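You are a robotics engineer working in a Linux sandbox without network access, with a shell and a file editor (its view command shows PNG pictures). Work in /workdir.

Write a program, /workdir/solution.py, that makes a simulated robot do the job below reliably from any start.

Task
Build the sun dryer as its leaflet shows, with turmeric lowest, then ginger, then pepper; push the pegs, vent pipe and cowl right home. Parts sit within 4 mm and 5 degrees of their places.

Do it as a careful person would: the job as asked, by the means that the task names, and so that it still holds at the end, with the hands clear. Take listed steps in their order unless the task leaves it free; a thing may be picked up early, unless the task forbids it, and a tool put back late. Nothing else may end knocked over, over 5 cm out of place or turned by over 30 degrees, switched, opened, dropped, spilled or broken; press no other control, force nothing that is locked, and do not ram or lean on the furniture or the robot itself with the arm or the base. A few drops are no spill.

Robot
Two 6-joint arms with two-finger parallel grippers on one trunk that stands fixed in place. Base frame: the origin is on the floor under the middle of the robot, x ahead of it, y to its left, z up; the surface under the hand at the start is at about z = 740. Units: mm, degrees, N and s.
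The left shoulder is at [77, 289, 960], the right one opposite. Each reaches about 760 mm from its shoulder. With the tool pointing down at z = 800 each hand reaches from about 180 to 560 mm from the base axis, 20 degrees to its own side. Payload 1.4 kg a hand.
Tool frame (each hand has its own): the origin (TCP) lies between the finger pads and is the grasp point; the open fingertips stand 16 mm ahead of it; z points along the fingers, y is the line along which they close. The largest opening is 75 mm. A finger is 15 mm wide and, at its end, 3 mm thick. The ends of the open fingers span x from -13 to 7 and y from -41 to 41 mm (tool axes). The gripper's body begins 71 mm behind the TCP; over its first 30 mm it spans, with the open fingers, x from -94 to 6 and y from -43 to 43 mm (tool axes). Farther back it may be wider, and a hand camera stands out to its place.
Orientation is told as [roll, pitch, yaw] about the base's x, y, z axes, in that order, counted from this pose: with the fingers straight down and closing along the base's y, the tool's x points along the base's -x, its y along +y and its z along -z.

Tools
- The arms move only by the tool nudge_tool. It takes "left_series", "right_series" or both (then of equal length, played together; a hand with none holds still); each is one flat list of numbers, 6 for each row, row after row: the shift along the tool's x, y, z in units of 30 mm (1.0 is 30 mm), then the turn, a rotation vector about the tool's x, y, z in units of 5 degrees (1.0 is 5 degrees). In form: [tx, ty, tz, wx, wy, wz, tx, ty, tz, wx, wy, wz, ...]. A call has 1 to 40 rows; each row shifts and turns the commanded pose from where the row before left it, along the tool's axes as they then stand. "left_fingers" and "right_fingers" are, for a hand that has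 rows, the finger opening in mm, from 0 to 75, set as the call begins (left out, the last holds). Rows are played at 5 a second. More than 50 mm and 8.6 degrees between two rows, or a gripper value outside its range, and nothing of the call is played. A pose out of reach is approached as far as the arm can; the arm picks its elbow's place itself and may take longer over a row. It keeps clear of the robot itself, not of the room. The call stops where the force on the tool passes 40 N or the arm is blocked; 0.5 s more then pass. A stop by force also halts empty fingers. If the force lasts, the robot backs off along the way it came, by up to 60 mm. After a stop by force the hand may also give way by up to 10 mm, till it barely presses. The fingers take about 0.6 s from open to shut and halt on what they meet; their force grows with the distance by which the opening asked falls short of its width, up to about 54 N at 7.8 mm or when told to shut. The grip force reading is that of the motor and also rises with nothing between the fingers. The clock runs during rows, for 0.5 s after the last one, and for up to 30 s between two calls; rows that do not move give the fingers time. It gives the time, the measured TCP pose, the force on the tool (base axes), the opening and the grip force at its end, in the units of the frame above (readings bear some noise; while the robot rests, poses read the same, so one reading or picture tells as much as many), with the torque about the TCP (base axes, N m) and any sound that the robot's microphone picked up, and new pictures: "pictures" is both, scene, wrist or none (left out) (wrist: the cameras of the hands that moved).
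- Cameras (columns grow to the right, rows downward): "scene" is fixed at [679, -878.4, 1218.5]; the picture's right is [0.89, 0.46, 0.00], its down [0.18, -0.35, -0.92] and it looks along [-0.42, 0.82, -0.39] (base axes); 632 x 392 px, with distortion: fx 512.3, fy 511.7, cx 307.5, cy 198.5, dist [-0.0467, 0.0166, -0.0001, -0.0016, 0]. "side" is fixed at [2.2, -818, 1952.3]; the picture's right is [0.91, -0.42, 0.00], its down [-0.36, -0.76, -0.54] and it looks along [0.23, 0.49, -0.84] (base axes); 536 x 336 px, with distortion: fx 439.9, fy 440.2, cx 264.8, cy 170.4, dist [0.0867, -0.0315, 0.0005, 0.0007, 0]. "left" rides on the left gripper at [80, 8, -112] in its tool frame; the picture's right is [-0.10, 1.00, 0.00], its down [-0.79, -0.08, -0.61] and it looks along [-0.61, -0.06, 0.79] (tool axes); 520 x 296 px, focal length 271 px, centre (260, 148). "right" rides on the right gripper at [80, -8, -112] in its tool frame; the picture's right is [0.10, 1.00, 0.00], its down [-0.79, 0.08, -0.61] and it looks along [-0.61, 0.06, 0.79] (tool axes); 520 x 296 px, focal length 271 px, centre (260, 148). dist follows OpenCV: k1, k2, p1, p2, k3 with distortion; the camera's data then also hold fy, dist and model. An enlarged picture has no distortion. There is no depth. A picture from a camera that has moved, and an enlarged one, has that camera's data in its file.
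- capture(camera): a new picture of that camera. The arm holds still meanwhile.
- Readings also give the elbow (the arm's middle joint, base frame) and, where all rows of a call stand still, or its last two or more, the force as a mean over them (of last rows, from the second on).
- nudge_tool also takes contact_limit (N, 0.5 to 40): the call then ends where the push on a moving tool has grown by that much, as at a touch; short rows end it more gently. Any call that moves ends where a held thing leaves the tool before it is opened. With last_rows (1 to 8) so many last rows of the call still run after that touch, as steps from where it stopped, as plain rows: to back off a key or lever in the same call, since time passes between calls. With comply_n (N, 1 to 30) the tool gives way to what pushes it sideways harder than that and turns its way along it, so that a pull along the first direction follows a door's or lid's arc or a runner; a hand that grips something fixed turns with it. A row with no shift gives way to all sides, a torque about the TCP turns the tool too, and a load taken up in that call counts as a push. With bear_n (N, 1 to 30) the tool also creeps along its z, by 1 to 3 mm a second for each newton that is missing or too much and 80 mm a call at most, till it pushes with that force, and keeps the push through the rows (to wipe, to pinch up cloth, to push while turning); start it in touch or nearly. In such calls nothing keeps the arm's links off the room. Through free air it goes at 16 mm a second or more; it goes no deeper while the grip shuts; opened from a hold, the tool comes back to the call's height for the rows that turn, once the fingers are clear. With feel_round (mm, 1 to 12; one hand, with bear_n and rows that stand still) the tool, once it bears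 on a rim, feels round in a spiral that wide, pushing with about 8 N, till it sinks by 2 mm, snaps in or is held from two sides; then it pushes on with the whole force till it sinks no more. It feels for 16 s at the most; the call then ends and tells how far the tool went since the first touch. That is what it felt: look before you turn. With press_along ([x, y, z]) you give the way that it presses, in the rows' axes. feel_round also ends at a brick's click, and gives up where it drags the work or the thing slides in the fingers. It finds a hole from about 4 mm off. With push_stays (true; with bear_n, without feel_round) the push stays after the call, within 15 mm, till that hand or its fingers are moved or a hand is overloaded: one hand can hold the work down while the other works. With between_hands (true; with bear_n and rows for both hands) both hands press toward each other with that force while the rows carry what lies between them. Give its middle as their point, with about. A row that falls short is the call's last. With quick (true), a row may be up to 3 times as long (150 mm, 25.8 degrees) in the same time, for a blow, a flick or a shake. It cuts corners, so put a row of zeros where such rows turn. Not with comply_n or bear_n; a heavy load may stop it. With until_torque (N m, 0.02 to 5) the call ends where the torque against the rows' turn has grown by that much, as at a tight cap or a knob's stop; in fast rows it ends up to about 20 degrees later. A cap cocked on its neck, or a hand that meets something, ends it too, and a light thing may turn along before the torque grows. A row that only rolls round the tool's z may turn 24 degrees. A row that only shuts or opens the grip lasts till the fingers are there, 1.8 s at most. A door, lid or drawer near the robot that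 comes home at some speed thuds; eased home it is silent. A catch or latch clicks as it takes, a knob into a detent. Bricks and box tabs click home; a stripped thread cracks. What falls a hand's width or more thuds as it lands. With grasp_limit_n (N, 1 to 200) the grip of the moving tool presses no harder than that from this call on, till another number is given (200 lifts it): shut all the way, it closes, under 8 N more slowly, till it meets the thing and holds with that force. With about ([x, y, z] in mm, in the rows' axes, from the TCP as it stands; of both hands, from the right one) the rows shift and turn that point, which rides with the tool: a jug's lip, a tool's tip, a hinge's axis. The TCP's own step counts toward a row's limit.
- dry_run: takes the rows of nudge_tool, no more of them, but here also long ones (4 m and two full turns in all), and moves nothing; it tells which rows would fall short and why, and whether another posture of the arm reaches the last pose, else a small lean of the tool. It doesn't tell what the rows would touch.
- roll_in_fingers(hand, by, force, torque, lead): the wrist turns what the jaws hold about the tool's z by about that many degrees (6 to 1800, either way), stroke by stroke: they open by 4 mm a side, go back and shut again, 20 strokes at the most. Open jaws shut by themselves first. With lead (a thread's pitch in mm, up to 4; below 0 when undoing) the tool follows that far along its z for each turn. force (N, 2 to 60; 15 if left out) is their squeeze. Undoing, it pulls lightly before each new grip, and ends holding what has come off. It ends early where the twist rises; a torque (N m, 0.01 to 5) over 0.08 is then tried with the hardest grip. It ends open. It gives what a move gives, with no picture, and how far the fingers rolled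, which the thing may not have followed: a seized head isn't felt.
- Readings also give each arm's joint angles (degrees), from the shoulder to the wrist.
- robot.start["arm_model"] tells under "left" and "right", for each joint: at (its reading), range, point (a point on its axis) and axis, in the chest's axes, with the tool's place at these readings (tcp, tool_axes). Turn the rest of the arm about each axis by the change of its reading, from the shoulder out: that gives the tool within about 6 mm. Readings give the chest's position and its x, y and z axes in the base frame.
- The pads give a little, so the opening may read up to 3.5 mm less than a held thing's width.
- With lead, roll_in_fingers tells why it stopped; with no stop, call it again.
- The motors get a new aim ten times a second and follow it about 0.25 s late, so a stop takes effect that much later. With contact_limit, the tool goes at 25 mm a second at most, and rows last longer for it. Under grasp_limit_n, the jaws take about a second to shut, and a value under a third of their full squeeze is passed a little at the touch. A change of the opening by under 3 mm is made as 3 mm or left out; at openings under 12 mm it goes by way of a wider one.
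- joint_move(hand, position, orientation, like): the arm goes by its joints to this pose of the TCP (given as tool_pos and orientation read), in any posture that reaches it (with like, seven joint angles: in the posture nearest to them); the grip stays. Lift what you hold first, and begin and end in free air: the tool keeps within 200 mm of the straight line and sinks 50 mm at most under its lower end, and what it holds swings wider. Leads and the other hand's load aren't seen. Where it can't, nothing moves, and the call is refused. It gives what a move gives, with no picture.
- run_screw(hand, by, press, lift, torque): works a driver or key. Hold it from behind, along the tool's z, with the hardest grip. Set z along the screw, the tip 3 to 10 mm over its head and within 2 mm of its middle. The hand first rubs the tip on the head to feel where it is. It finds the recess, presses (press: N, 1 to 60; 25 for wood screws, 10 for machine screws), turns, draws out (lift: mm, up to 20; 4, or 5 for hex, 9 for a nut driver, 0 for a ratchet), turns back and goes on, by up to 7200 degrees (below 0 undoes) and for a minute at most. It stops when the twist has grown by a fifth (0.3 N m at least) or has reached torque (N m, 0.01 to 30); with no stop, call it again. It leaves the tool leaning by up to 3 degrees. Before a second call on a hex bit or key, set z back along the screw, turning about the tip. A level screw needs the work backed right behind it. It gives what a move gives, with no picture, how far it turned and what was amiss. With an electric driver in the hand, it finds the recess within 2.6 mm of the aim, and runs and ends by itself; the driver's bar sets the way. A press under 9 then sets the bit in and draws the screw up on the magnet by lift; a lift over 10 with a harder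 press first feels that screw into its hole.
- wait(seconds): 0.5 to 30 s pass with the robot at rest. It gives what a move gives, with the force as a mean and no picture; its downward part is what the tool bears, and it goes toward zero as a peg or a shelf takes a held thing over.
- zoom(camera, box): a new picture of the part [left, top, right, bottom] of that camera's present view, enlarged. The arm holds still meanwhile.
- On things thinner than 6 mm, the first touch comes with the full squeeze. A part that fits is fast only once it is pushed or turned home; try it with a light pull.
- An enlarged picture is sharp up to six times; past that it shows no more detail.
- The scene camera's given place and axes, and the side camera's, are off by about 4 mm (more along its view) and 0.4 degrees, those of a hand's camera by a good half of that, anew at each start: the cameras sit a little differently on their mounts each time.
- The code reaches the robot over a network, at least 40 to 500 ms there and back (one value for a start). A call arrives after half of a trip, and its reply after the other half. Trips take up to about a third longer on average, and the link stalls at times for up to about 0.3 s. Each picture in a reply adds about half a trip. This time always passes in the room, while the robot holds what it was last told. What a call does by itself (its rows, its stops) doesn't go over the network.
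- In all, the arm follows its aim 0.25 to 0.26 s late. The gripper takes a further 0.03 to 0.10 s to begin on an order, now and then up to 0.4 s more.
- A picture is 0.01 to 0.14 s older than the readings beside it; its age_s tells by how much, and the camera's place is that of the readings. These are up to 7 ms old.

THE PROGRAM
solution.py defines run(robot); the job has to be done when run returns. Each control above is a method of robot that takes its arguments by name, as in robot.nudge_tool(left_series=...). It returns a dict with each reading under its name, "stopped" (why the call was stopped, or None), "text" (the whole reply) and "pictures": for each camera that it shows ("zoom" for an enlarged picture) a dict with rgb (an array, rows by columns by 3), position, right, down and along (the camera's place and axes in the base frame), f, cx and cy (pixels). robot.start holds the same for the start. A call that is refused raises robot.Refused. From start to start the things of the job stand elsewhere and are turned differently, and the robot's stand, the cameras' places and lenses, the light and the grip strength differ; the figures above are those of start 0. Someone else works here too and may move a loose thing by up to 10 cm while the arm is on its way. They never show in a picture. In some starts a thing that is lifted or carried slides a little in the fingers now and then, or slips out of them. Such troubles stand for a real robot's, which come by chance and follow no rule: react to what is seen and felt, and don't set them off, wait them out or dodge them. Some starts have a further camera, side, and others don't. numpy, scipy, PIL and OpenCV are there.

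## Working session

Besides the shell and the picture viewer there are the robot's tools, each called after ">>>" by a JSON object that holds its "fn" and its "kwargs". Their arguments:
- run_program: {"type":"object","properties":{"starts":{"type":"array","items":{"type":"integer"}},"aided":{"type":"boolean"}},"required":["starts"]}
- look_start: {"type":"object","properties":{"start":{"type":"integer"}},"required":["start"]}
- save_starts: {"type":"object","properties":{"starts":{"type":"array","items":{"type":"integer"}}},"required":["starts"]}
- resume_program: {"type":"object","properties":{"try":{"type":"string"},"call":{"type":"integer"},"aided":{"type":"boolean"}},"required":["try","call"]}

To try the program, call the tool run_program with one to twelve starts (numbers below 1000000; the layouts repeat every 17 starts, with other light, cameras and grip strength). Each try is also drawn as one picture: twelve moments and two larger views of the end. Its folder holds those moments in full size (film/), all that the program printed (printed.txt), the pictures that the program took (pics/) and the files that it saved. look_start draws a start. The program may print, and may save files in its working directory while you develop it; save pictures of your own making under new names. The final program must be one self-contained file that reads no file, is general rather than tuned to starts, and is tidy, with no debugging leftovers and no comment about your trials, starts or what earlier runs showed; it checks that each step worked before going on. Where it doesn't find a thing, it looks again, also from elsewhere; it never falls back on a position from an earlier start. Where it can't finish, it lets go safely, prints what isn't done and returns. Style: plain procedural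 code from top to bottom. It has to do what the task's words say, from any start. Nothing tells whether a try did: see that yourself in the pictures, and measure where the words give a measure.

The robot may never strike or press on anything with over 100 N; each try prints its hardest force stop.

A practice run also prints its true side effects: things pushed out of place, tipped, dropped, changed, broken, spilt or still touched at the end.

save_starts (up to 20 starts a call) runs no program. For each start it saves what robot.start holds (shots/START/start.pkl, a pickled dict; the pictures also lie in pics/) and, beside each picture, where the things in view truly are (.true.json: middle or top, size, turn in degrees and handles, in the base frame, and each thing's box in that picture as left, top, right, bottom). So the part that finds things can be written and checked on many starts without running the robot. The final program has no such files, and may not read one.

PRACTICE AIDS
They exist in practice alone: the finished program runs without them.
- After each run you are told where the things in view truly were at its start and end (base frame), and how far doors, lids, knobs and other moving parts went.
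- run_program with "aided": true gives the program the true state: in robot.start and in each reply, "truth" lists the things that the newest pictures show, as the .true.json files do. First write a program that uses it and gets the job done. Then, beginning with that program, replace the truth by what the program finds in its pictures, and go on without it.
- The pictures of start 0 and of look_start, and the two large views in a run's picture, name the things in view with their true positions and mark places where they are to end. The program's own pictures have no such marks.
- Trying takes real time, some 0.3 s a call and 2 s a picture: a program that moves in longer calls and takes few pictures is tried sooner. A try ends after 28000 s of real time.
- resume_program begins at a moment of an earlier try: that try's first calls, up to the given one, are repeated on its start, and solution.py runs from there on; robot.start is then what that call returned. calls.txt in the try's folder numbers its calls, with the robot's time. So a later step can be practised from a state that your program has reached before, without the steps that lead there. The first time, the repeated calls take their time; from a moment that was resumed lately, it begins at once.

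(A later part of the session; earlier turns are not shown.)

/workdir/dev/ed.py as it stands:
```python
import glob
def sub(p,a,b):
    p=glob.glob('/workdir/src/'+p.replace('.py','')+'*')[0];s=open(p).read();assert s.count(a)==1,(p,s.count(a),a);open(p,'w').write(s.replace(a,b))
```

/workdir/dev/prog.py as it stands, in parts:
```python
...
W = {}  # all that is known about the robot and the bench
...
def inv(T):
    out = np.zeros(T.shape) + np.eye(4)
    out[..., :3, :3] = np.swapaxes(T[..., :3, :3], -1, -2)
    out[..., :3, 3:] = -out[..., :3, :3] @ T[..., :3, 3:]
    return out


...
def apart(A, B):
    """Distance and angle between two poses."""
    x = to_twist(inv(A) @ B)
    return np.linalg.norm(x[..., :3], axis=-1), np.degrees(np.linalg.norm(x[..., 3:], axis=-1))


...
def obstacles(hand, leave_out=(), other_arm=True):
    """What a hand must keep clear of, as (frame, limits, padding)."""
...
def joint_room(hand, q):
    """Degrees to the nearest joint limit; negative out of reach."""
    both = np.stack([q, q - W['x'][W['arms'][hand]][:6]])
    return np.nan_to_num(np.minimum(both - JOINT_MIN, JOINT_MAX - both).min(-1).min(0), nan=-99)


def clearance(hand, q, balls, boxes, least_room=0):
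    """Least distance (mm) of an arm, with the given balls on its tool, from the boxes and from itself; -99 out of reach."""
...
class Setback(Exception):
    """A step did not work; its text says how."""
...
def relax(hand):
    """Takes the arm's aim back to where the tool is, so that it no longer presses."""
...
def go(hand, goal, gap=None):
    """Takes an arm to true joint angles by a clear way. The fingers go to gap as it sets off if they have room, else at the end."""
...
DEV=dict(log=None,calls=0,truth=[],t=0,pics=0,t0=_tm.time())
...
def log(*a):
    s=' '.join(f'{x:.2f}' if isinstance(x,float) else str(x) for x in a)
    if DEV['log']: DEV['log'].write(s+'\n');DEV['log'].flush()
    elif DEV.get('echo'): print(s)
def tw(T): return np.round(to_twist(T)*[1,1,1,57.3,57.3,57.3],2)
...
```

```bash
cd /workdir/dev; python3 - <<'E'
from ed import sub
sub('70_motion',"""            raise Setback('the arm was stopped on its way')
    W['aim'][hand] = W['state'][hand]['read']
""","""            raise Setback('the arm was stopped on its way')
        log('  leg', hand, apart(W['aim'][hand], W['state'][hand]['read'])[0], W['state'][hand]['q'])  # DEV
        relax(hand)
        W['aim'][hand] = W['state'][hand]['read']
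""")
sub('70_motion',"""    log('  lead', tw(inv(W['state'][hand]['read']) @ W['aim'][hand]))  # DEV
    mm, degrees = apart(W['aim'][hand], W['state'][hand]['read'])
    if mm > 3:
""","""    mm, degrees = apart(W['aim'][hand], W['state'][hand]['read'])
    if mm > 3:
        log('  lead', tw(inv(W['state'][hand]['read']) @ W['aim'][hand]))  # DEV
""")
sub('80_skills',"""    go(hand, q[np.minimum(clearance(hand, q, balls, obstacles(hand, [name])), 10).argmax()], gap)""",
"""    room = np.minimum(clearance(hand, q, balls, obstacles(hand, [name])), 10) + 2 * np.minimum(joint_room(hand, q), 4)
    go(hand, q[room.argmax()], gap)""")
E
cd ..; python3 - <<'E'
import glob,re,numpy as np
# first miss after a travel
M=[]
for f in sorted(glob.glob('runs/051*/log.txt')+glob.glob('runs/04[3-6]*/log.txt')):
    L=open(f).read().splitlines()
    for i,l in enumerate(L):
        if l.startswith('  miss') and 'nudge_tool' in L[i-1] and not L[i-2].startswith('  miss'):
            M.append((float(l.split()[1]),f[5:17],i+1,L[i-1][:110]))
m=np.array([x[0] for x in M]);print(len(m),np.percentile(m,[50,90,99]),(m>4).sum())
for x in sorted(M)[::-1][:14]: print(x)
E
```

```text
990 [1.18  2.751 4.49 ] 32
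(13.79, '051_start302', 573, '  [121] 207s nudge_tool right n9 40.3mm pos[562.5, -383.0, 933.9] F[2.8, -0.5, 6.2] gap49.8 g0.5 ')
(10.63, '051_start301', 1583, '  [402] 697s nudge_tool left n8 32.1mm pos[296.7, 273.3, 802.5] F[1.6, -0.3, 1.3] gap6.2 g59.8 ')
(5.39, '045_start239', 2391, '  [599] 910s nudge_tool left n34 597.9mm pos[507.4, 1.5, 961.0] F[-3.1, 2.8, -0.7] gap74.9 g0.0 left_fingers=7')
(5.04, '045_start241', 2765, '  [717] 1264s nudge_tool left n40 712.6mm pos[373.4, -110.8, 940.8] F[0.7, 0.4, 1.2] gap55.9 g0.0 left_fingers')
(4.96, '051_start302', 2853, '  [747] 1151s nudge_tool left n22 46.1mm pos[458.9, -76.9, 943.9] F[3.3, -4.8, 1.0] gap67.4 g0.0 left_fingers=')
(4.7, '044_start111', 1784, '  [494] 787s nudge_tool left n36 666.5mm pos[367.9, -79.7, 958.6] F[0.3, -0.7, 1.9] gap74.5 g0.1 left_fingers=')
(4.62, '051_start304', 2182, '  [546] 929s nudge_tool right n12 43.0mm pos[481.8, -87.5, 953.1] F[-3.6, -1.6, -1.0] gap75.0 g0.1 right_finge')
(4.6, '046_start272', 2097, '  [505] 774s nudge_tool left n32 554.7mm pos[401.3, 5.6, 947.8] F[-3.0, 2.7, -0.4] gap64.3 g0.0 left_fingers=6')
(4.52, '043_start229', 2003, '  [607] 905s nudge_tool left n3 10.6mm pos[541.3, -138.6, 957.0] F[-2.1, 0.5, 0.8] gap61.8 g0.0 left_fingers=6')
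(4.49, '046_start274', 1920, '  [488] 791s nudge_tool left n25 41.5mm pos[438.2, 120.4, 949.7] F[3.9, -1.4, 1.4] gap64.0 g0.0 left_fingers=6')
(4.49, '043_start237', 2030, '  [601] 999s nudge_tool right n23 30.6mm pos[396.4, -121.6, 952.1] F[2.4, -0.3, 0.0] gap66.8 g0.1 right_finger')
(4.47, '051_start304', 2879, '  [698] 1214s nudge_tool left n21 40.1mm pos[470.2, 88.2, 951.7] F[3.5, -1.6, 0.4] gap70.1 g0.1 left_fingers=6')
(4.42, '051_start300', 2437, '  [620] 921s nudge_tool right n28 496.8mm pos[429.9, -64.3, 949.4] F[-2.0, -2.7, -0.5] gap67.9 g0.1 right_fing')
(4.38, '043_start236', 496, '  [135] 275s nudge_tool left n7 26.6mm pos[483.1, 81.3, 918.0] F[0.7, 0.1, -0.7] gap15.8 g52.4 ')
```

```bash
cd /workdir; grep -h 'SEEK' runs/035_start111/log.txt runs/039_start132/log.txt runs/042*/log.txt runs/038*/log.txt | cut -c1-200; ls runs/035_start111/film runs/039_start132/film | tr '\n' ' '; python3 - <<'E'
from PIL import Image
import glob
fs=[sorted(glob.glob(f'runs/{r}/film/*.png'))[-1] for r in ('035_start111','039_start132','042_start211','042_start216','042_start218','042_start215')]
print(fs)
m=Image.new('RGB',(1500,700))
for k,f in enumerate(fs):
    i=Image.open(f);i.thumbnail((500,350));m.paste(i,(k%3*500,k//3*350))
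m.save('/tmp/m.png')
E
```

```text
  SEEK back [([537.0, -166.0, 822.0], 96.0, 0, [760.0, 884.0])]
  SEEK back [([538.0, -167.0, 822.0], 96.0, 0, [760.0, 884.0])]
  SEEK side 1 [([572.0, -342.0, 852.0], -96.0, 0, [772.0, 932.0]), ([565.0, -395.0, 832.0], 96.0, 0, [752.0, 912.0])]
  SEEK side 2 [([548.0, -142.0, 840.0], 167.0, 0, [760.0, 920.0]), ([467.0, -243.0, 778.0], -40.0, 95, [747.0, 809.0])]
  SEEK peg 2 [([377.0, -217.0, 767.0], -81.0, 0, [760.0, 774.0]), ([252.0, -279.0, 747.0], -105.0, 0, [740.0, 754.0])]
  SEEK peg 2 [([377.0, -217.0, 767.0], -81.0, 0, [760.0, 774.0]), ([252.0, -279.0, 747.0], -105.0, 0, [740.0, 754.0])]
  SEEK roof [([367.0, -443.0, 770.0], -91.0, 12, [740.0, 801.0])]
  SEEK side 1 [([547.0, -317.0, 802.0], -63.0, 42, [733.0, 870.0]), ([547.0, -381.0, 833.0], 117.0, 6, [752.0, 914.0])]
  SEEK side 2 [([547.0, -317.0, 802.0], -63.0, 42, [733.0, 870.0]), ([547.0, -381.0, 833.0], 117.0, 6, [752.0, 914.0])]
  SEEK side 1 [([547.0, -317.0, 802.0], -63.0, 42, [733.0, 870.0]), ([547.0, -381.0, 833.0], 117.0, 6, [752.0, 914.0])]
  SEEK side 2 [([551.0, -325.0, 775.0], -112.0, 90, [762.0, 788.0]), ([493.0, -139.0, 840.0], 161.0, 0, [760.0, 920.0])]
  SEEK pipe [([561.0, 78.0, 755.0], -12.0, 90, [740.0, 770.0])]
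  SEEK back [([518.0, -258.0, 775.0], 4.0, 90, [772.0, 778.0])]
  SEEK pane [([463.0, -517.0, 834.0], -12.0, 0, [772.0, 896.0])]
  SEEK side 1 [([505.0, -198.0, 781.0], 6.0, 90, [740.0, 823.0]), ([478.0, -398.0, 832.0], 88.0, 0, [752.0, 912.0])]
  SEEK pipe [([512.0, 127.0, 755.0], -9.0, 90, [738.0, 772.0])]
runs/035_start111/film: 00_0s.png 01_52s.png 02_131s.png 03_216s.png 04_342s.png 05_498s.png 06_688s.png 07_837s.png 08_989s.png 09_1138s.png 10_1285s.png 11_1503s.png  runs/039_start132/film: 00_0s.png 01_36s.png 02_86s.png 03_164s.png 04_233s.png 05_331s.png 06_506s.png 07_691s.png 08_856s.png 09_1003s.png 10_1202s.png 11_1342s.png ['runs/035_start111/film/11_1503s.png', 'runs/039_start132/film/11_1342s.png', 'runs/042_start211/film/11_850s.png', 'runs/042_start216/film/11_1258s.png', 'runs/042_start218/film/11_1126s.png', 'runs/042_start215/film/11_2903s.png']
```

View /tmp/m.png

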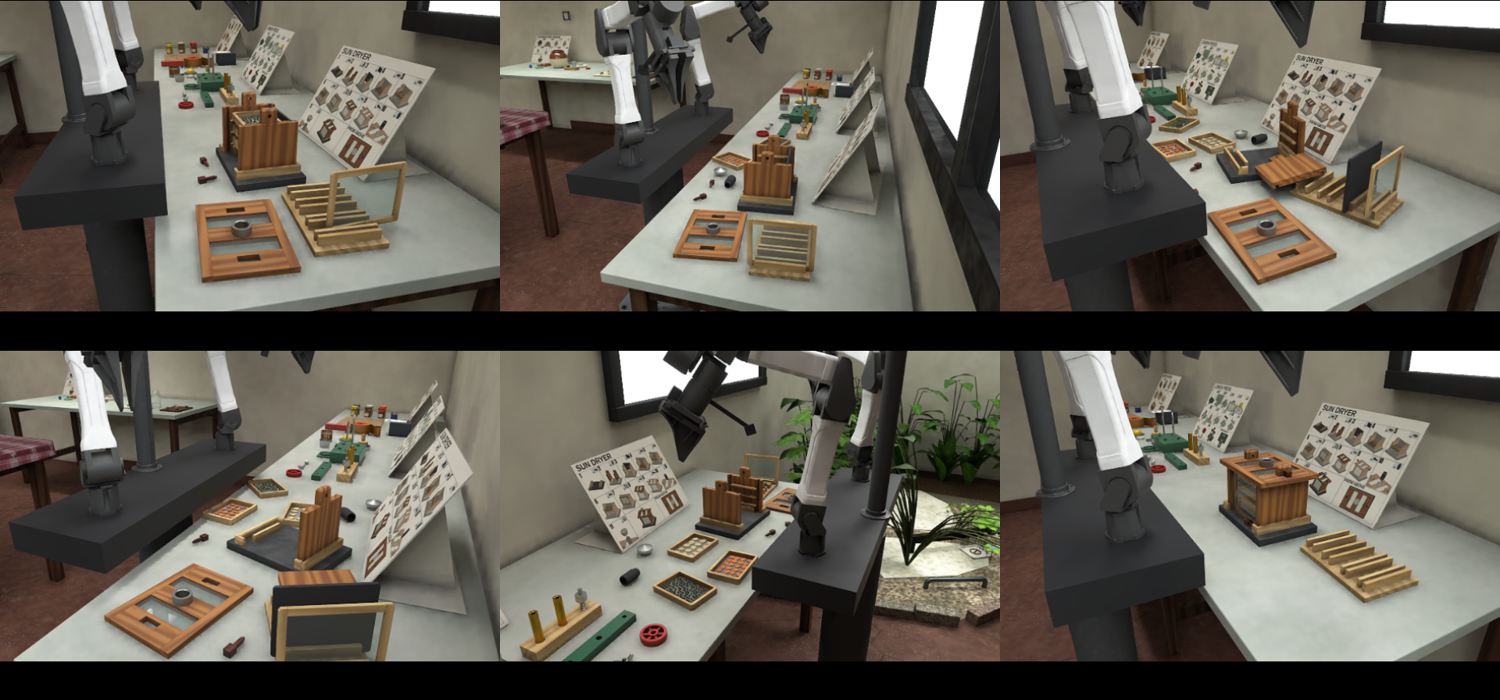

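```bash
cd /workdir; cat src/30_filter.py src/45_looking.py
```

```text
# ---------------------------------------------------------------- the filter

# An arm's errors: six joint offsets, the give of joints 2 to 6 (degrees per N m), and two backlash widths.
ARM_MEAN = np.array([0, 0, 0, 0, 0, 0, 0.04, 0.02, 0.31, 0.47, 0.47, 0.13, 0.12])
ARM_SPREAD = np.array([0.5, 0.5, 0.5, 3.5, 2.0, 2.0, 0.02, 0.04, 0.08, 0.15, 0.2, 0.03, 0.03])
TOOL_SLACK = spread(0.3, 0.05)


def allocate(count):
    start = len(W['x'])
    W['x'] = np.r_[W['x'], np.zeros(count)]
    W['P'] = np.pad(W['P'], (0, count))
    return slice(start, start + count)


def put(name, parent, pose, cov):
    """Starts the estimate of a frame afresh: its pose in its parent and the covariance in its own axes."""
    at = W['nodes'][name]['at'] if name in W['nodes'] else allocate(6)
    W['nodes'][name] = dict(parent=parent, pose=from_twist(to_twist(pose)), at=at)
    W['x'][at] = W['P'][at] = W['P'][:, at] = 0
    W['P'][at, at] = cov


def loosen(name, cov):
    at = W['nodes'][name]['at']
    W['P'][at, at] += cov


def level_spread(name, pose, mm, degrees):
    """Covariance, in its own axes, of a thing that may have slid and turned on a level surface."""
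    A = adjoint(pose)
    A[:3, 3:] = 0
    cov = A.T @ spread((mm, mm, 0.15), (0.08, 0.08, degrees)) @ A
    return without_spin(name, cov)


def without_spin(name, cov):
    if model_of(name)['turns'] == 0:
        cov = cov.copy()
        cov[5] = cov[:, 5] = 0
        cov[5, 5] = 1e-8
    return cov


def start_filter(start):
    W.update(x=np.zeros(0), P=np.zeros((0, 0)), nodes={}, arms={}, state={}, cameras={}, held=dict.fromkeys(HANDS))
    for hand in HANDS:
        W['arms'][hand] = allocate(len(ARM_MEAN))
        W['x'][W['arms'][hand]] = ARM_MEAN
        put('mount ' + hand, None, nominal_mount(hand) @ turn('y', -0.6), np.eye(6))
        put(hand, 'arm', np.eye(4), TOOL_SLACK)
    put('shelf', None, SHELF, spread((7, 4, 1), (0.1, 0.1, 0.3)))
    take_readings(start)
    W.update(aim={hand: W['state'][hand]['read'] for hand in HANDS}, trail=dict.fromkeys(HANDS, np.zeros(6)))
    for camera in HANDS + ('scene',):
        picture = start['pictures'][camera]
        pose = shift(*picture['position'])
        pose[:3, :3] = Rotation.from_matrix(np.transpose([picture['right'], picture['down'], picture['along']])).as_matrix()
        if camera in HANDS:
            put('eye ' + camera, camera, inv(W['state'][camera]['read']) @ pose, np.eye(6))
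        else:
            put('eye ' + camera, None, pose, np.eye(6))
        W['cameras'][camera] = dict(f=picture['f'], cx=picture['cx'], cy=picture['cy'], size=picture['rgb'].shape[1::-1])
    forget_calibration()


def forget_calibration():
    """Keeps the estimates of the robot's errors but gives them their full uncertainty."""
    blocks = [(W['arms'][hand], np.diag(ARM_SPREAD ** 2)) for hand in HANDS]
    blocks += [(W['nodes']['mount ' + hand]['at'], spread((15, 5, 5), (0.3, 0.45, 0.05))) for hand in HANDS]
    blocks += [(W['nodes']['eye ' + camera]['at'], spread((1.5, 1.5, 2.5), 0.2) if camera in HANDS else spread((4, 4, 7), 0.4))
               for camera in W['cameras']]
    for at, cov in blocks:
        W['P'][at] = W['P'][:, at] = 0
        W['P'][at, at] = cov


def take_readings(reply):
    for hand in HANDS:
        if hand + '_tool_pos' not in reply:
            continue
        roll, pitch, yaw = reply[hand + '_orientation']
        read = shift(*reply[hand + '_tool_pos']) @ turn('z', yaw) @ turn('y', pitch) @ turn('x', roll) @ DOWN
        coarse = np.delete(reply[hand + '_joint angles'], 2)
        q = solve_joints(hand, read, nominal_mount(hand))
        if not np.abs(q - coarse).max() < 1:
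            q = coarse
        old = W['state'].get(hand, dict(q=q, play=0.0))
        set_state(hand, dict(read=read, q=q, play=turret_play(old, q), gap=reply[hand + '_finger_gap'],
                             force=np.array(reply[hand + '_ft_force'])))


def turret_play(state, q):
    """Where the first joint stands in its backlash, from -1 to 1, after a move to q."""
    return np.clip(state['play'] - (q[0] - state['q'][0]) / ARM_MEAN[11], -1, 1)


def set_state(hand, state):
    if hand in W['state'] and np.abs(state['q'] - W['state'][hand]['q']).max() > 3:
        put(hand, 'arm', np.eye(4), TOOL_SLACK)
    elif hand in W['state'] and np.abs(state['q'] - W['state'][hand]['q']).max() > 0.2:
        loosen(hand, TOOL_SLACK / 4)
    W['state'][hand] = state


def error_terms(hand, q, play):
    """The matrix that turns an arm's error figures into the errors of its six joints."""
    name = W['held'][hand]
    load = (model_of(name)['kg'], apply(W['nodes'][name]['pose'], model_of(name)['middle'])[0]) if name else (0.0, (0, 0, 0))
    torques = gravity_torques(hand, q, load)
    return np.column_stack([np.eye(6), np.diag(torques)[:, 1:], np.eye(6)[0] * play, np.tanh(torques / 0.05)])


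def true_joints(hand):
    state = W['state'][hand]
    return state['q'] + error_terms(hand, state['q'], state['play']) @ W['x'][W['arms'][hand]]


def locate(name):
    """A frame's pose, and how its twist in the world depends on the filter's state."""
    node = W['nodes'][name]
    if node['parent'] is None:
        T, J = np.eye(4), np.zeros((6, len(W['x'])))
    elif node['parent'] == 'arm':
        state = W['state'][name]
        if 'terms' not in state or state['load'] != W['held'][name]:
            state.update(terms=error_terms(name, state['q'], state['play']), load=W['held'][name])
        mount, J = locate('mount ' + name)
        frames = link_frames(name, state['q'] + state['terms'] @ W['x'][W['arms'][name]], mount)
        points, axes = joint_axes(name, frames)
        J[:, W['arms'][name]] = np.radians(np.hstack([np.cross(points, axes), axes]).T) @ state['terms']
        T = frames[5]
    else:
        T, J = locate(node['parent'])
    T = T @ node['pose'] @ from_twist(W['x'][node['at']])
    J[:, node['at']] += adjoint(T)
    return T, J


def pose(name):
    return locate(name)[0]


def relative(name, frame):
    """Pose of one frame in another, and its derivative in the former's axes."""
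    (A, JA), (B, JB) = locate(name), locate(frame)
    return inv(B) @ A, adjoint(inv(A)) @ (JA - JB)


def doubt(name, frame):
    """Largest standard deviation (mm) of the corners of a thing, as seen from another frame."""
    G = relative(name, frame)[1]
    corners = model_of(name)['corners']
    corners = box(*np.column_stack([corners.min(0), corners.max(0)]).ravel())
    moves = np.array([adjoint(shift(*-corner))[:3] @ G for corner in corners])
    return np.sqrt(np.linalg.eigvalsh(moves @ W['P'] @ np.swapaxes(moves, 1, 2)).max())


def fuse(name, frame, seen, info, pull, floor):
    """Takes in that a thing was seen at a pose in a frame; info and pull are the fit's normal equations there."""
    soften = np.linalg.inv(np.eye(6) + info @ floor)
    info, pull = soften @ info, soften @ pull
    before = W['x'].copy()
    for _ in range(3):
        expected, G = relative(name, frame)
        gain = W['P'] @ G.T @ np.linalg.inv(np.eye(6) + info @ G @ W['P'] @ G.T)
        W['x'] = before + gain @ (info @ (to_twist(inv(expected) @ seen) + G @ (W['x'] - before)) + pull)
    P = W['P'] - gain @ info @ G @ W['P']
    W['P'] = (P + P.T) / 2
# ---------------------------------------------------------------- looking

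GOOD_MATCH = 0.62
FINEST = 5.0  # pixels per mm; larger pictures show details that the models lack


def outline(name):
    corners = model_of(name)['corners']
    return apply(pose(name), box(*np.column_stack([corners.min(0), corners.max(0)]).ravel()))


def snapshot(camera, points=None):
    """A new picture; with points in the world, enlarged to the part that shows them. None if they are out of view."""
    lens = W['cameras'][camera]
    size = np.array(lens['size'], float)
    if points is not None:
        points = apply(inv(pose('eye ' + camera)), points)
        uv = project(lens, points)
        low, high = np.clip(uv.min(0) - 6, 0, size), np.clip(uv.max(0) + 6, 0, size)
        if (high - low).min() < 10:
            return None
        part = size * max(((high - low) / size).max(), 1 / 6, lens['f'] / max(points[:, 2].min(), 1) / FINEST)
        if part[0] < 0.85 * size[0]:
            corner = np.clip((low + high - part) / 2, 0, size - part)
            reply = control('zoom', camera=camera, box=np.round(np.r_[corner, corner + part]).astype(int).tolist())
            return make_picture(camera, reply['pictures']['zoom'])
    return make_picture(camera, control('capture', camera=camera)['pictures'][camera])


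def study(picture, names):
    """Fits things to a picture, the best known first. Gives the fits of those that should show."""
    fits = []
    note_picture(picture, names)  # DEV
    for name in sorted(names, key=lambda name: doubt(name, picture['eye'])) if picture else ():
        fit = fit_thing(picture, name)
        if fit:
            fits.append(fit)
            note_fit(picture, name, fit)  # DEV
            if fit['match'] > GOOD_MATCH:
                accept(picture, name, fit)
    return fits


def study_together(pictures, name, spreads):
    """Fits one thing to several pictures and gives the matches.

    It tries each picture first, and each added covariance, till all fit well. A later covariance has to fit clearly better."""
    before, results = (W['x'], W['P']), []
    for (k, cov), first in itertools.product(enumerate(spreads), range(len(pictures))):
        W['x'], W['P'] = before[0].copy(), before[1].copy()
        loosen(name, cov)
        fits = [fit for picture in pictures[first:] + pictures[:first] for fit in study(picture, [name])]
        matches = [fit['match'] for fit in fits]
        results.append((sum((fit['match'] - 0.45) * np.sqrt(fit['worth']) for fit in fits) - 1.8 * k, matches, W['x'], W['P']))
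        if min(matches, default=1) > 0.75:
            break
    _, matches, W['x'], W['P'] = max(results, key=lambda result: result[0], default=(0, [], *before))
    return matches


def share_seen(camera, points, leave_out):
    scene = stage(camera, leave_out)
    points = apply(scene['to_camera'], points)
    shown = (points[:, 2] > 20) & within(W['cameras'][camera], project(W['cameras'][camera], points), 5)
    return in_sight(points[shown], scene['solids'], scene['balls']).sum() / len(points)


def find_view(hand, points, leave_out, distances):
    """Joint angles from which a hand's camera sees many of the points, or None."""
    eye, count, state = W['nodes']['eye ' + hand]['pose'], 600, W['state'][hand]
    T = (turn('z', RNG.uniform(0, 360, count)) @ turn('y', RNG.uniform(0, 70, count))
         @ turn('z', RNG.uniform(0, 360, count)) @ DOWN @ eye)
    distance = RNG.uniform(*distances, count)
    T[:, :3, 3] = points.mean(0) - distance[:, None] * (T[:, :3, :3] @ (0, -0.26, 0.97))
    q = joints_for(hand, T @ inv(eye))
    usable = (joint_room(hand, q) > 4) & (clearance(hand, q, gripper_balls(state['gap']), obstacles(hand)) > 28)
    effort = distance / 1500 + np.linalg.norm((q - true_joints(hand)) * JOINT_WEIGHTS, axis=1) / 1500
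    errors, scores = true_joints(hand) - state['q'], {}
    for k in np.flatnonzero(usable)[:25]:
        W['state'][hand] = dict(q=q[k] - errors, play=0.0, gap=state['gap'])
        scores[k] = share_seen(hand, points, leave_out) - effort[k]
    W['state'][hand] = state
    return q[max(scores, key=scores.get)] if scores else None
```

```bash
cd /workdir; cat src/40_vision.py
```

```text
# ---------------------------------------------------------------- fitting models to pictures

LIGHT_AND_HUE = np.array([[0.33, 0.34, 0.33], [1.0, 0.0, -1.0]], np.float32).T
HAND_MODELS = {}


def make_picture(camera, data):
    """A picture without distortion, with the state of the arms when it was taken."""
    rgb = np.ascontiguousarray(data['rgb'])
    if 'dist' in data:
        K = np.array([[data['f'], 0, data['cx'] - 0.5], [0, data['fy'], data['cy'] - 0.5], [0, 0, 1]])
        square = K.copy()
        square[1, 1] = data['f']
        rgb = cv2.undistort(rgb, K, np.asarray(data['dist'], float), None, square)
    return dict(camera=camera, eye='eye ' + camera, rgb=rgb, f=data['f'], cx=data['cx'], cy=data['cy'],
                size=rgb.shape[1::-1], state=dict(W['state']))


def layer(picture, key):
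    """Filtered versions of a picture; only those of the last one used are kept."""
    if W.get('layers', {}).get('of') is not picture:
        smooth = cv2.GaussianBlur(picture['rgb'].astype(np.float32), (0, 0), 0.6)
        W['layers'] = {'of': picture, 'smooth': smooth, 'log': np.log(smooth + 20)}
    layers = W['layers']
    if key not in layers:
        blurred = cv2.GaussianBlur(layers['log'] @ LIGHT_AND_HUE, (0, 0), key)
        slopes = np.dstack([cv2.Sobel(blurred, -1, 1, 0), cv2.Sobel(blurred, -1, 0, 1)]) * (key + 0.4) * 0.31
        layers[key] = slopes
    return layers[key]


def sample(image, uv, method=cv2.INTER_LINEAR, border=cv2.BORDER_CONSTANT):
    uv = uv.astype(np.float32)
    return cv2.remap(image, uv[..., 0], uv[..., 1], method, borderMode=border)


def project(lens, points):
    return points[..., :2] / np.maximum(points[..., 2:], 1) * lens['f'] + (lens['cx'] - 0.5, lens['cy'] - 0.5)


def rays_through(lens, uv):
    return np.column_stack([(uv - (lens['cx'] - 0.5, lens['cy'] - 0.5)) / lens['f'], np.ones(len(uv))])


def within(lens, uv, margin):
    return (uv > margin).all(-1) & (uv < np.subtract(lens['size'], margin + 1)).all(-1)


def cast(solids, rays, shrink=0.0, faces=True):
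    """Depth, material and normal where rays from the origin meet a list of (model, pose)."""
    depth, material, normal = np.full(len(rays), np.inf), np.zeros(len(rays), int), np.zeros((len(rays), 3))
    unit = rays / np.linalg.norm(rays, axis=1)[:, None]
    for model, T in solids:
        middle = apply(T, model['middle'])[0]
        near = np.flatnonzero(middle @ middle - np.maximum(unit @ middle, 0) ** 2 < model['radius'] ** 2)
        if not len(near):
            continue
        normals = model['planes'][:, :3] @ T[:3, :3].T
        heights = (normals @ T[:3, 3] - model['planes'][:, 3] - shrink).astype(np.float32)
        slopes = rays[near].astype(np.float32) @ normals.T.astype(np.float32) + np.float32(1e-12)
        cuts = heights / slopes
        entries = np.where(slopes < 0, cuts, -np.inf)
        entry = np.maximum.reduceat(entries, model['first'], 1)
        entry[(entry > np.minimum.reduceat(np.where(slopes > 0, cuts, np.inf), model['first'], 1)) | (entry <= 0)] = np.inf
        solid, hit = entry.argmin(1), entry.min(1)
        first = hit < depth[near]
        depth[near[first]] = hit[first]
        if faces:
            material[near[first]] = model['materials'][solid[first]]
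            normal[near[first]] = normals[np.where(model['owner'] == solid[first, None], entries[first], -np.inf).argmax(1)]
    return depth, material, normal


def stage(camera, leave_out=()):
    """All that may hide something from a camera, in the camera's frame."""
    to_camera = inv(pose('eye ' + camera))
    solids = [(model_of(name), to_camera @ pose(name)) for name in W['things'] if name not in leave_out]
    balls = []
    for hand in HANDS:
        gap = round(W['state'][hand]['gap'])
        if gap not in HAND_MODELS:
            HAND_MODELS[gap] = hand_model(gap)
        solids.append((HAND_MODELS[gap], to_camera @ pose(hand)))
        if hand != camera:
            centres, radii = arm_balls(hand, true_joints(hand))
            balls.append(np.column_stack([apply(to_camera, centres), radii]))
    return dict(solids=solids, balls=np.vstack(balls), up=to_camera[:3, 2], to_camera=to_camera)


def behind_balls(points, balls):
    distance = np.linalg.norm(points, axis=1)
    along = np.clip(points @ balls[:, :3].T / distance[:, None], 0, distance[:, None])
    return ((balls[:, :3] ** 2).sum(1) - 2 * along * (points @ balls[:, :3].T) / distance[:, None] + along ** 2
            < balls[:, 3] ** 2).any(1)


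def in_sight(points, solids, balls):
    depth = cast(solids, points / points[:, 2:], 0.04, False)[0]
    return (depth > points[:, 2] - 0.02) & ~behind_balls(points, balls)


def subset(samples, keep):
    return {key: values[keep] for key, values in samples.items()}


def edge_samples(lens, model, T, scene, count=450):
    """Points along those edges of a model that should show, with the step in colour expected across them."""
    corners = apply(T, model['corners'])
    edges = model['edges'][(corners[model['edges'], 2] > 15).all(1)]
    a, b = project(lens, corners[edges[:, 0]]), project(lens, corners[edges[:, 1]])
    length = np.linalg.norm(b - a, axis=1)
    pitch = np.clip(np.minimum(length, 500).sum() / count / 3, 2.5, 9)
    number = np.where(length > 1, np.clip(np.round(length / pitch), 1, 150), 0).astype(int)
    edge = np.repeat(np.arange(len(edges)), number)
    part = ((np.arange(len(edge)) - np.repeat(np.cumsum(number) - number, number) + 0.5) / number[edge])[:, None]
    points = model['corners'][edges[edge, 0]] * (1 - part) + model['corners'][edges[edge, 1]] * part
    direction = (b - a)[edge] / length[edge, None]
    samples = dict(point=points, uv=project(lens, apply(T, points)), normal=direction[:, ::-1] * (-1, 1),
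                   weight=np.minimum(length[edge] / number[edge] / min(pitch, 4), 1))
    samples = subset(samples, within(lens, samples['uv'], 3))
    solids = scene['solids'] + [(model, T)]
    samples = subset(samples, in_sight(apply(T, samples['point']), solids, scene['balls']))
    sides = []
    for offset in (-0.8, 0.8):
        rays = rays_through(lens, samples['uv'] + offset * samples['normal'])
        depth, material, normal = cast(solids, rays)
        normal[np.isinf(depth)] = scene['up']
        light = 0.55 + 0.45 * np.maximum(normal @ scene['up'], -0.2)
        sides.append((rays * np.minimum(depth, 1e4)[:, None], material, normal, LOG_COLOURS[material] + np.log(light)[:, None]))
    (point0, material0, normal0, colour0), (point1, material1, normal1, colour1) = sides
    samples['shiny'] = np.isin(material0, MIRRORING) & np.isin(material1, MIRRORING)
    samples['step'] = np.where(samples['shiny'][:, None], 0.3, colour1 - colour0)
    gap = np.abs(((point1 - point0) * normal0).sum(1))
    samples['worth'] = samples['weight'] * np.clip(np.linalg.norm(samples['step'], axis=1), 0.1, 0.6) / 0.6
    return subset(samples, (material0 != material1) | ((normal0 * normal1).sum(1) < 0.9) | (gap > 4))


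def sample_slopes(lens, samples, T):
    """How far each sample moves across its edge (px) for a twist of the model."""
    points, normal = apply(T, samples['point']), samples['normal']
    g = lens['f'] / points[:, 2:] * np.column_stack([normal, -(normal * points[:, :2]).sum(1) / points[:, 2]]) @ T[:3, :3]
    return np.hstack([g, np.cross(samples['point'], g)])


def nearby_edges(picture, samples, reach):
    """For each sample, the offsets of the picture's edges across it and how well each suits the expected step."""
    offsets = np.arange(-reach - 1, reach + 1.01, 0.5)
    across = samples['uv'][:, None] + offsets[:, None] * samples['normal'][:, None]
    along = (samples['normal'][:, ::-1] * (1, -1))[:, None]
    colours = sum(sample(layer(picture, 'smooth'), across + k * along, cv2.INTER_CUBIC, cv2.BORDER_REPLICATE)
                  for k in (-1.3, 0, 1.3)) / 3
    steps = colours[:, 2:] - colours[:, :-2]
    size = np.linalg.norm(steps, axis=2)
    before, here, after = size[:, :-2], size[:, 1:-1], size[:, 2:]
    place = offsets[2:-2] + 0.25 * (before - after) / np.minimum(before - 2 * here + after, -1e-6)
    steps = (steps / (colours[:, 1:-1] + 20))[:, 1:-1]
    strength, expected = np.linalg.norm(steps, axis=2), np.linalg.norm(samples['step'], axis=1)[:, None]
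    likeness = (steps * samples['step'][:, None]).sum(2) / (strength * expected + 1e-6)
    sure = np.clip(expected / 0.5, 0, 1) * ~samples['shiny'][:, None]
    suits = strength ** 2 / (strength ** 2 + (0.03 + 0.06 * sure) ** 2) * (1 - 0.85 * sure * (1 - np.clip(0.3 + likeness, 0, 1)))
    suits *= (here > before) & (here >= after)
    best = np.argsort(-suits, 1)[:, :4]
    return np.take_along_axis(place, best, 1), np.take_along_axis(suits, best, 1)


def agreement(picture, samples, poses, blur):
    """How well the picture's slopes, blurred, agree with the samples, for each of many poses."""
    slopes = sample(layer(picture, blur), project(picture, apply(poses, samples['point'])))
    expected = samples['step'] @ LIGHT_AND_HUE
    expected /= np.linalg.norm(expected, axis=1)[:, None] + 0.1
    expected = np.hstack([expected * samples['normal'][:, :1], expected * samples['normal'][:, 1:]]).astype(np.float32)
    steps = np.einsum('hnc,nc->hn', slopes, expected) / 0.3
    return np.tanh(np.where(samples['shiny'], 4 * np.abs(steps), steps)) @ samples['worth'] / samples['worth'].sum()


def search_poses(picture, samples, T, cov):
    """A few poses within the covariance that suit the picture, found from coarse to fine."""
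    samples = subset(samples, RNG.permutation(len(samples['uv']))[:200])
    J = sample_slopes(picture, samples, T)
    metric, info = J.T @ J / len(J), np.linalg.inv(cov)
    width = np.sqrt(np.trace(metric @ cov))
    tries = RNG.standard_normal((int(np.clip(60 * width, 300, 1500)), 6)) @ np.linalg.cholesky(cov).T
    tries[0] = 0
    for blur in [b for b in (8, 8, 5, 5, 3, 3, 2, 2, 1.2, 1.2) if b < max(0.6 * width, 1.3)]:
        score = agreement(picture, samples, T @ from_twist(tries), blur) - 0.004 * ((tries @ info) * tries).sum(1)
        tries, best = tries[np.argsort(-score)[:200]], []
        while len(tries) and len(best) < 15:
            best.append(tries[0])
            tries = tries[(((tries - best[-1]) @ metric) * (tries - best[-1])).sum(1) > blur ** 2 / 2]
        best = np.array(best)
        steps = RNG.standard_normal((300, 6)) @ np.linalg.cholesky(np.linalg.inv(info + 4 * metric / blur ** 2)).T
        tries = np.vstack([best, best[(len(best) * RNG.random(300) ** 2).astype(int)] + steps])
    return T @ from_twist(best[:2])


def refine(picture, samples, T, expected, cov, widths):
    """Moves a pose until its edges lie on the picture's. Gives the pose, the share that matches and the normal equations."""
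    samples = dict(samples, uv=project(picture, apply(T, samples['point'])))
    place, suits = nearby_edges(picture, samples, int(2 * widths[0] + 1))
    J, prior, x = sample_slopes(picture, samples, T), np.linalg.inv(cov), np.zeros(6)
    home = prior @ to_twist(inv(T) @ expected)
    for width in widths:
        share = suits * np.exp(-0.5 * ((place - (J @ x)[:, None]) / width) ** 2)
        total = share.sum(1)
        weight = samples['weight'] * total / (total + 0.15) / max(width, 1.0) ** 2
        info, pull = (J.T * weight) @ J, J.T @ (weight * (share * place).sum(1) / (total + 1e-12))
        x = np.linalg.solve(info + prior, pull + home)
    match = np.minimum(share.max(1) / 0.5, 1) @ samples['worth'] / samples['worth'].sum()
    return dict(pose=T @ from_twist(x), match=match, info=info, pull=pull - info @ x, worth=samples['worth'].sum())


def fit_model(picture, model, T, cov, scene, least=12):
    """The best fit of a model near a pose in the camera, or None where too little of it shows."""
    samples = edge_samples(picture, model, T, scene)
    if samples['worth'].sum() < least:
        return None
    J = sample_slopes(picture, samples, T)
    width = np.sqrt(np.trace(J.T @ J @ cov) / len(J))
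    starts = [T] + (list(search_poses(picture, samples, T, cov)) if width > 1.5 else [])
    fits = [refine(picture, samples, start, T, cov, (1.6, 1.4, 1.2, 1.0, 0.9, 0.8)) for start in starts]
    fit = max(fits, key=lambda f: f['match'])
    if np.abs(J @ to_twist(inv(T) @ fit['pose'])).max() > 2.5:
        samples = edge_samples(picture, model, fit['pose'], scene)
        if samples['worth'].sum() < least:
            return None
    return dict(refine(picture, samples, fit['pose'], T, cov, (1.0, 0.8, 0.7, 0.7, 0.7)), width=width)


def fit_thing(picture, name, least=12):
    T, G = relative(name, picture['eye'])
    cov = G @ W['P'] @ G.T + without_spin(name, spread(0.25, 0.05))
    return fit_model(picture, model_of(name), T, cov, stage(picture['camera'], [name]), least)


def accept(picture, name, fit):
    """Hands a fit to the filter, allowing for the errors of the model itself."""
    T = fit['pose']
    sight = T[:3, :3].T @ T[:3, 3]
    floor = spread(0.15, 0.07)
    floor[:3, :3] += np.outer(sight, sight) * (0.15 / model_of(name)['radius']) ** 2
    fuse(name, picture['eye'], T, fit['info'], fit['pull'], floor)
```

```bash
cd /workdir && ls && wc -l src/* && cat build.py && cat dev/sum.sh && cat dev/empty.py
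```

```text
build.py
dev
lay.py
mont.py
pics
runs
shots
solution.py
src
start0
   164 src/10_frames.py
   166 src/20_models.py
   169 src/30_filter.py
   241 src/40_vision.py
    83 src/45_looking.py
   281 src/50_finding.py
   261 src/60_plan.py
   216 src/65_sites.py
   131 src/70_motion.py
   408 src/80_skills.py
   236 src/90_job.py
  2356 total
import glob,sys
def source(dev=True):
    s='\n\n'.join(open(f).read().rstrip('\n')+'\n' for f in sorted(glob.glob('/workdir/src/*.py')))
    if not dev: return ''.join(l for l in s.splitlines(True) if not l.rstrip().endswith('# DEV'))
    return s+'\n\n'+open('/workdir/dev/hooks.py').read()
if __name__=='__main__':
    s=source();open('/workdir/dev/prog.py','w').write(s)
    if len(sys.argv)>1:
        open('/workdir/solution.py','w').write(source(False) if sys.argv[1]=='final' else s+'\n\n'+open(sys.argv[1]).read())
#!/bin/bash
# usage: sum.sh runprefix
for d in /workdir/runs/$1_*; do echo "== $(basename $d) L$(( ${d##*start} % 17 )): $(tr '\n' '|' < $d/printed.txt | cut -c1-200)"; grep -E 'SETBACK|VERDICT|SEEK|DROPPED' $d/log.txt -n | cut -c1-170; done
```

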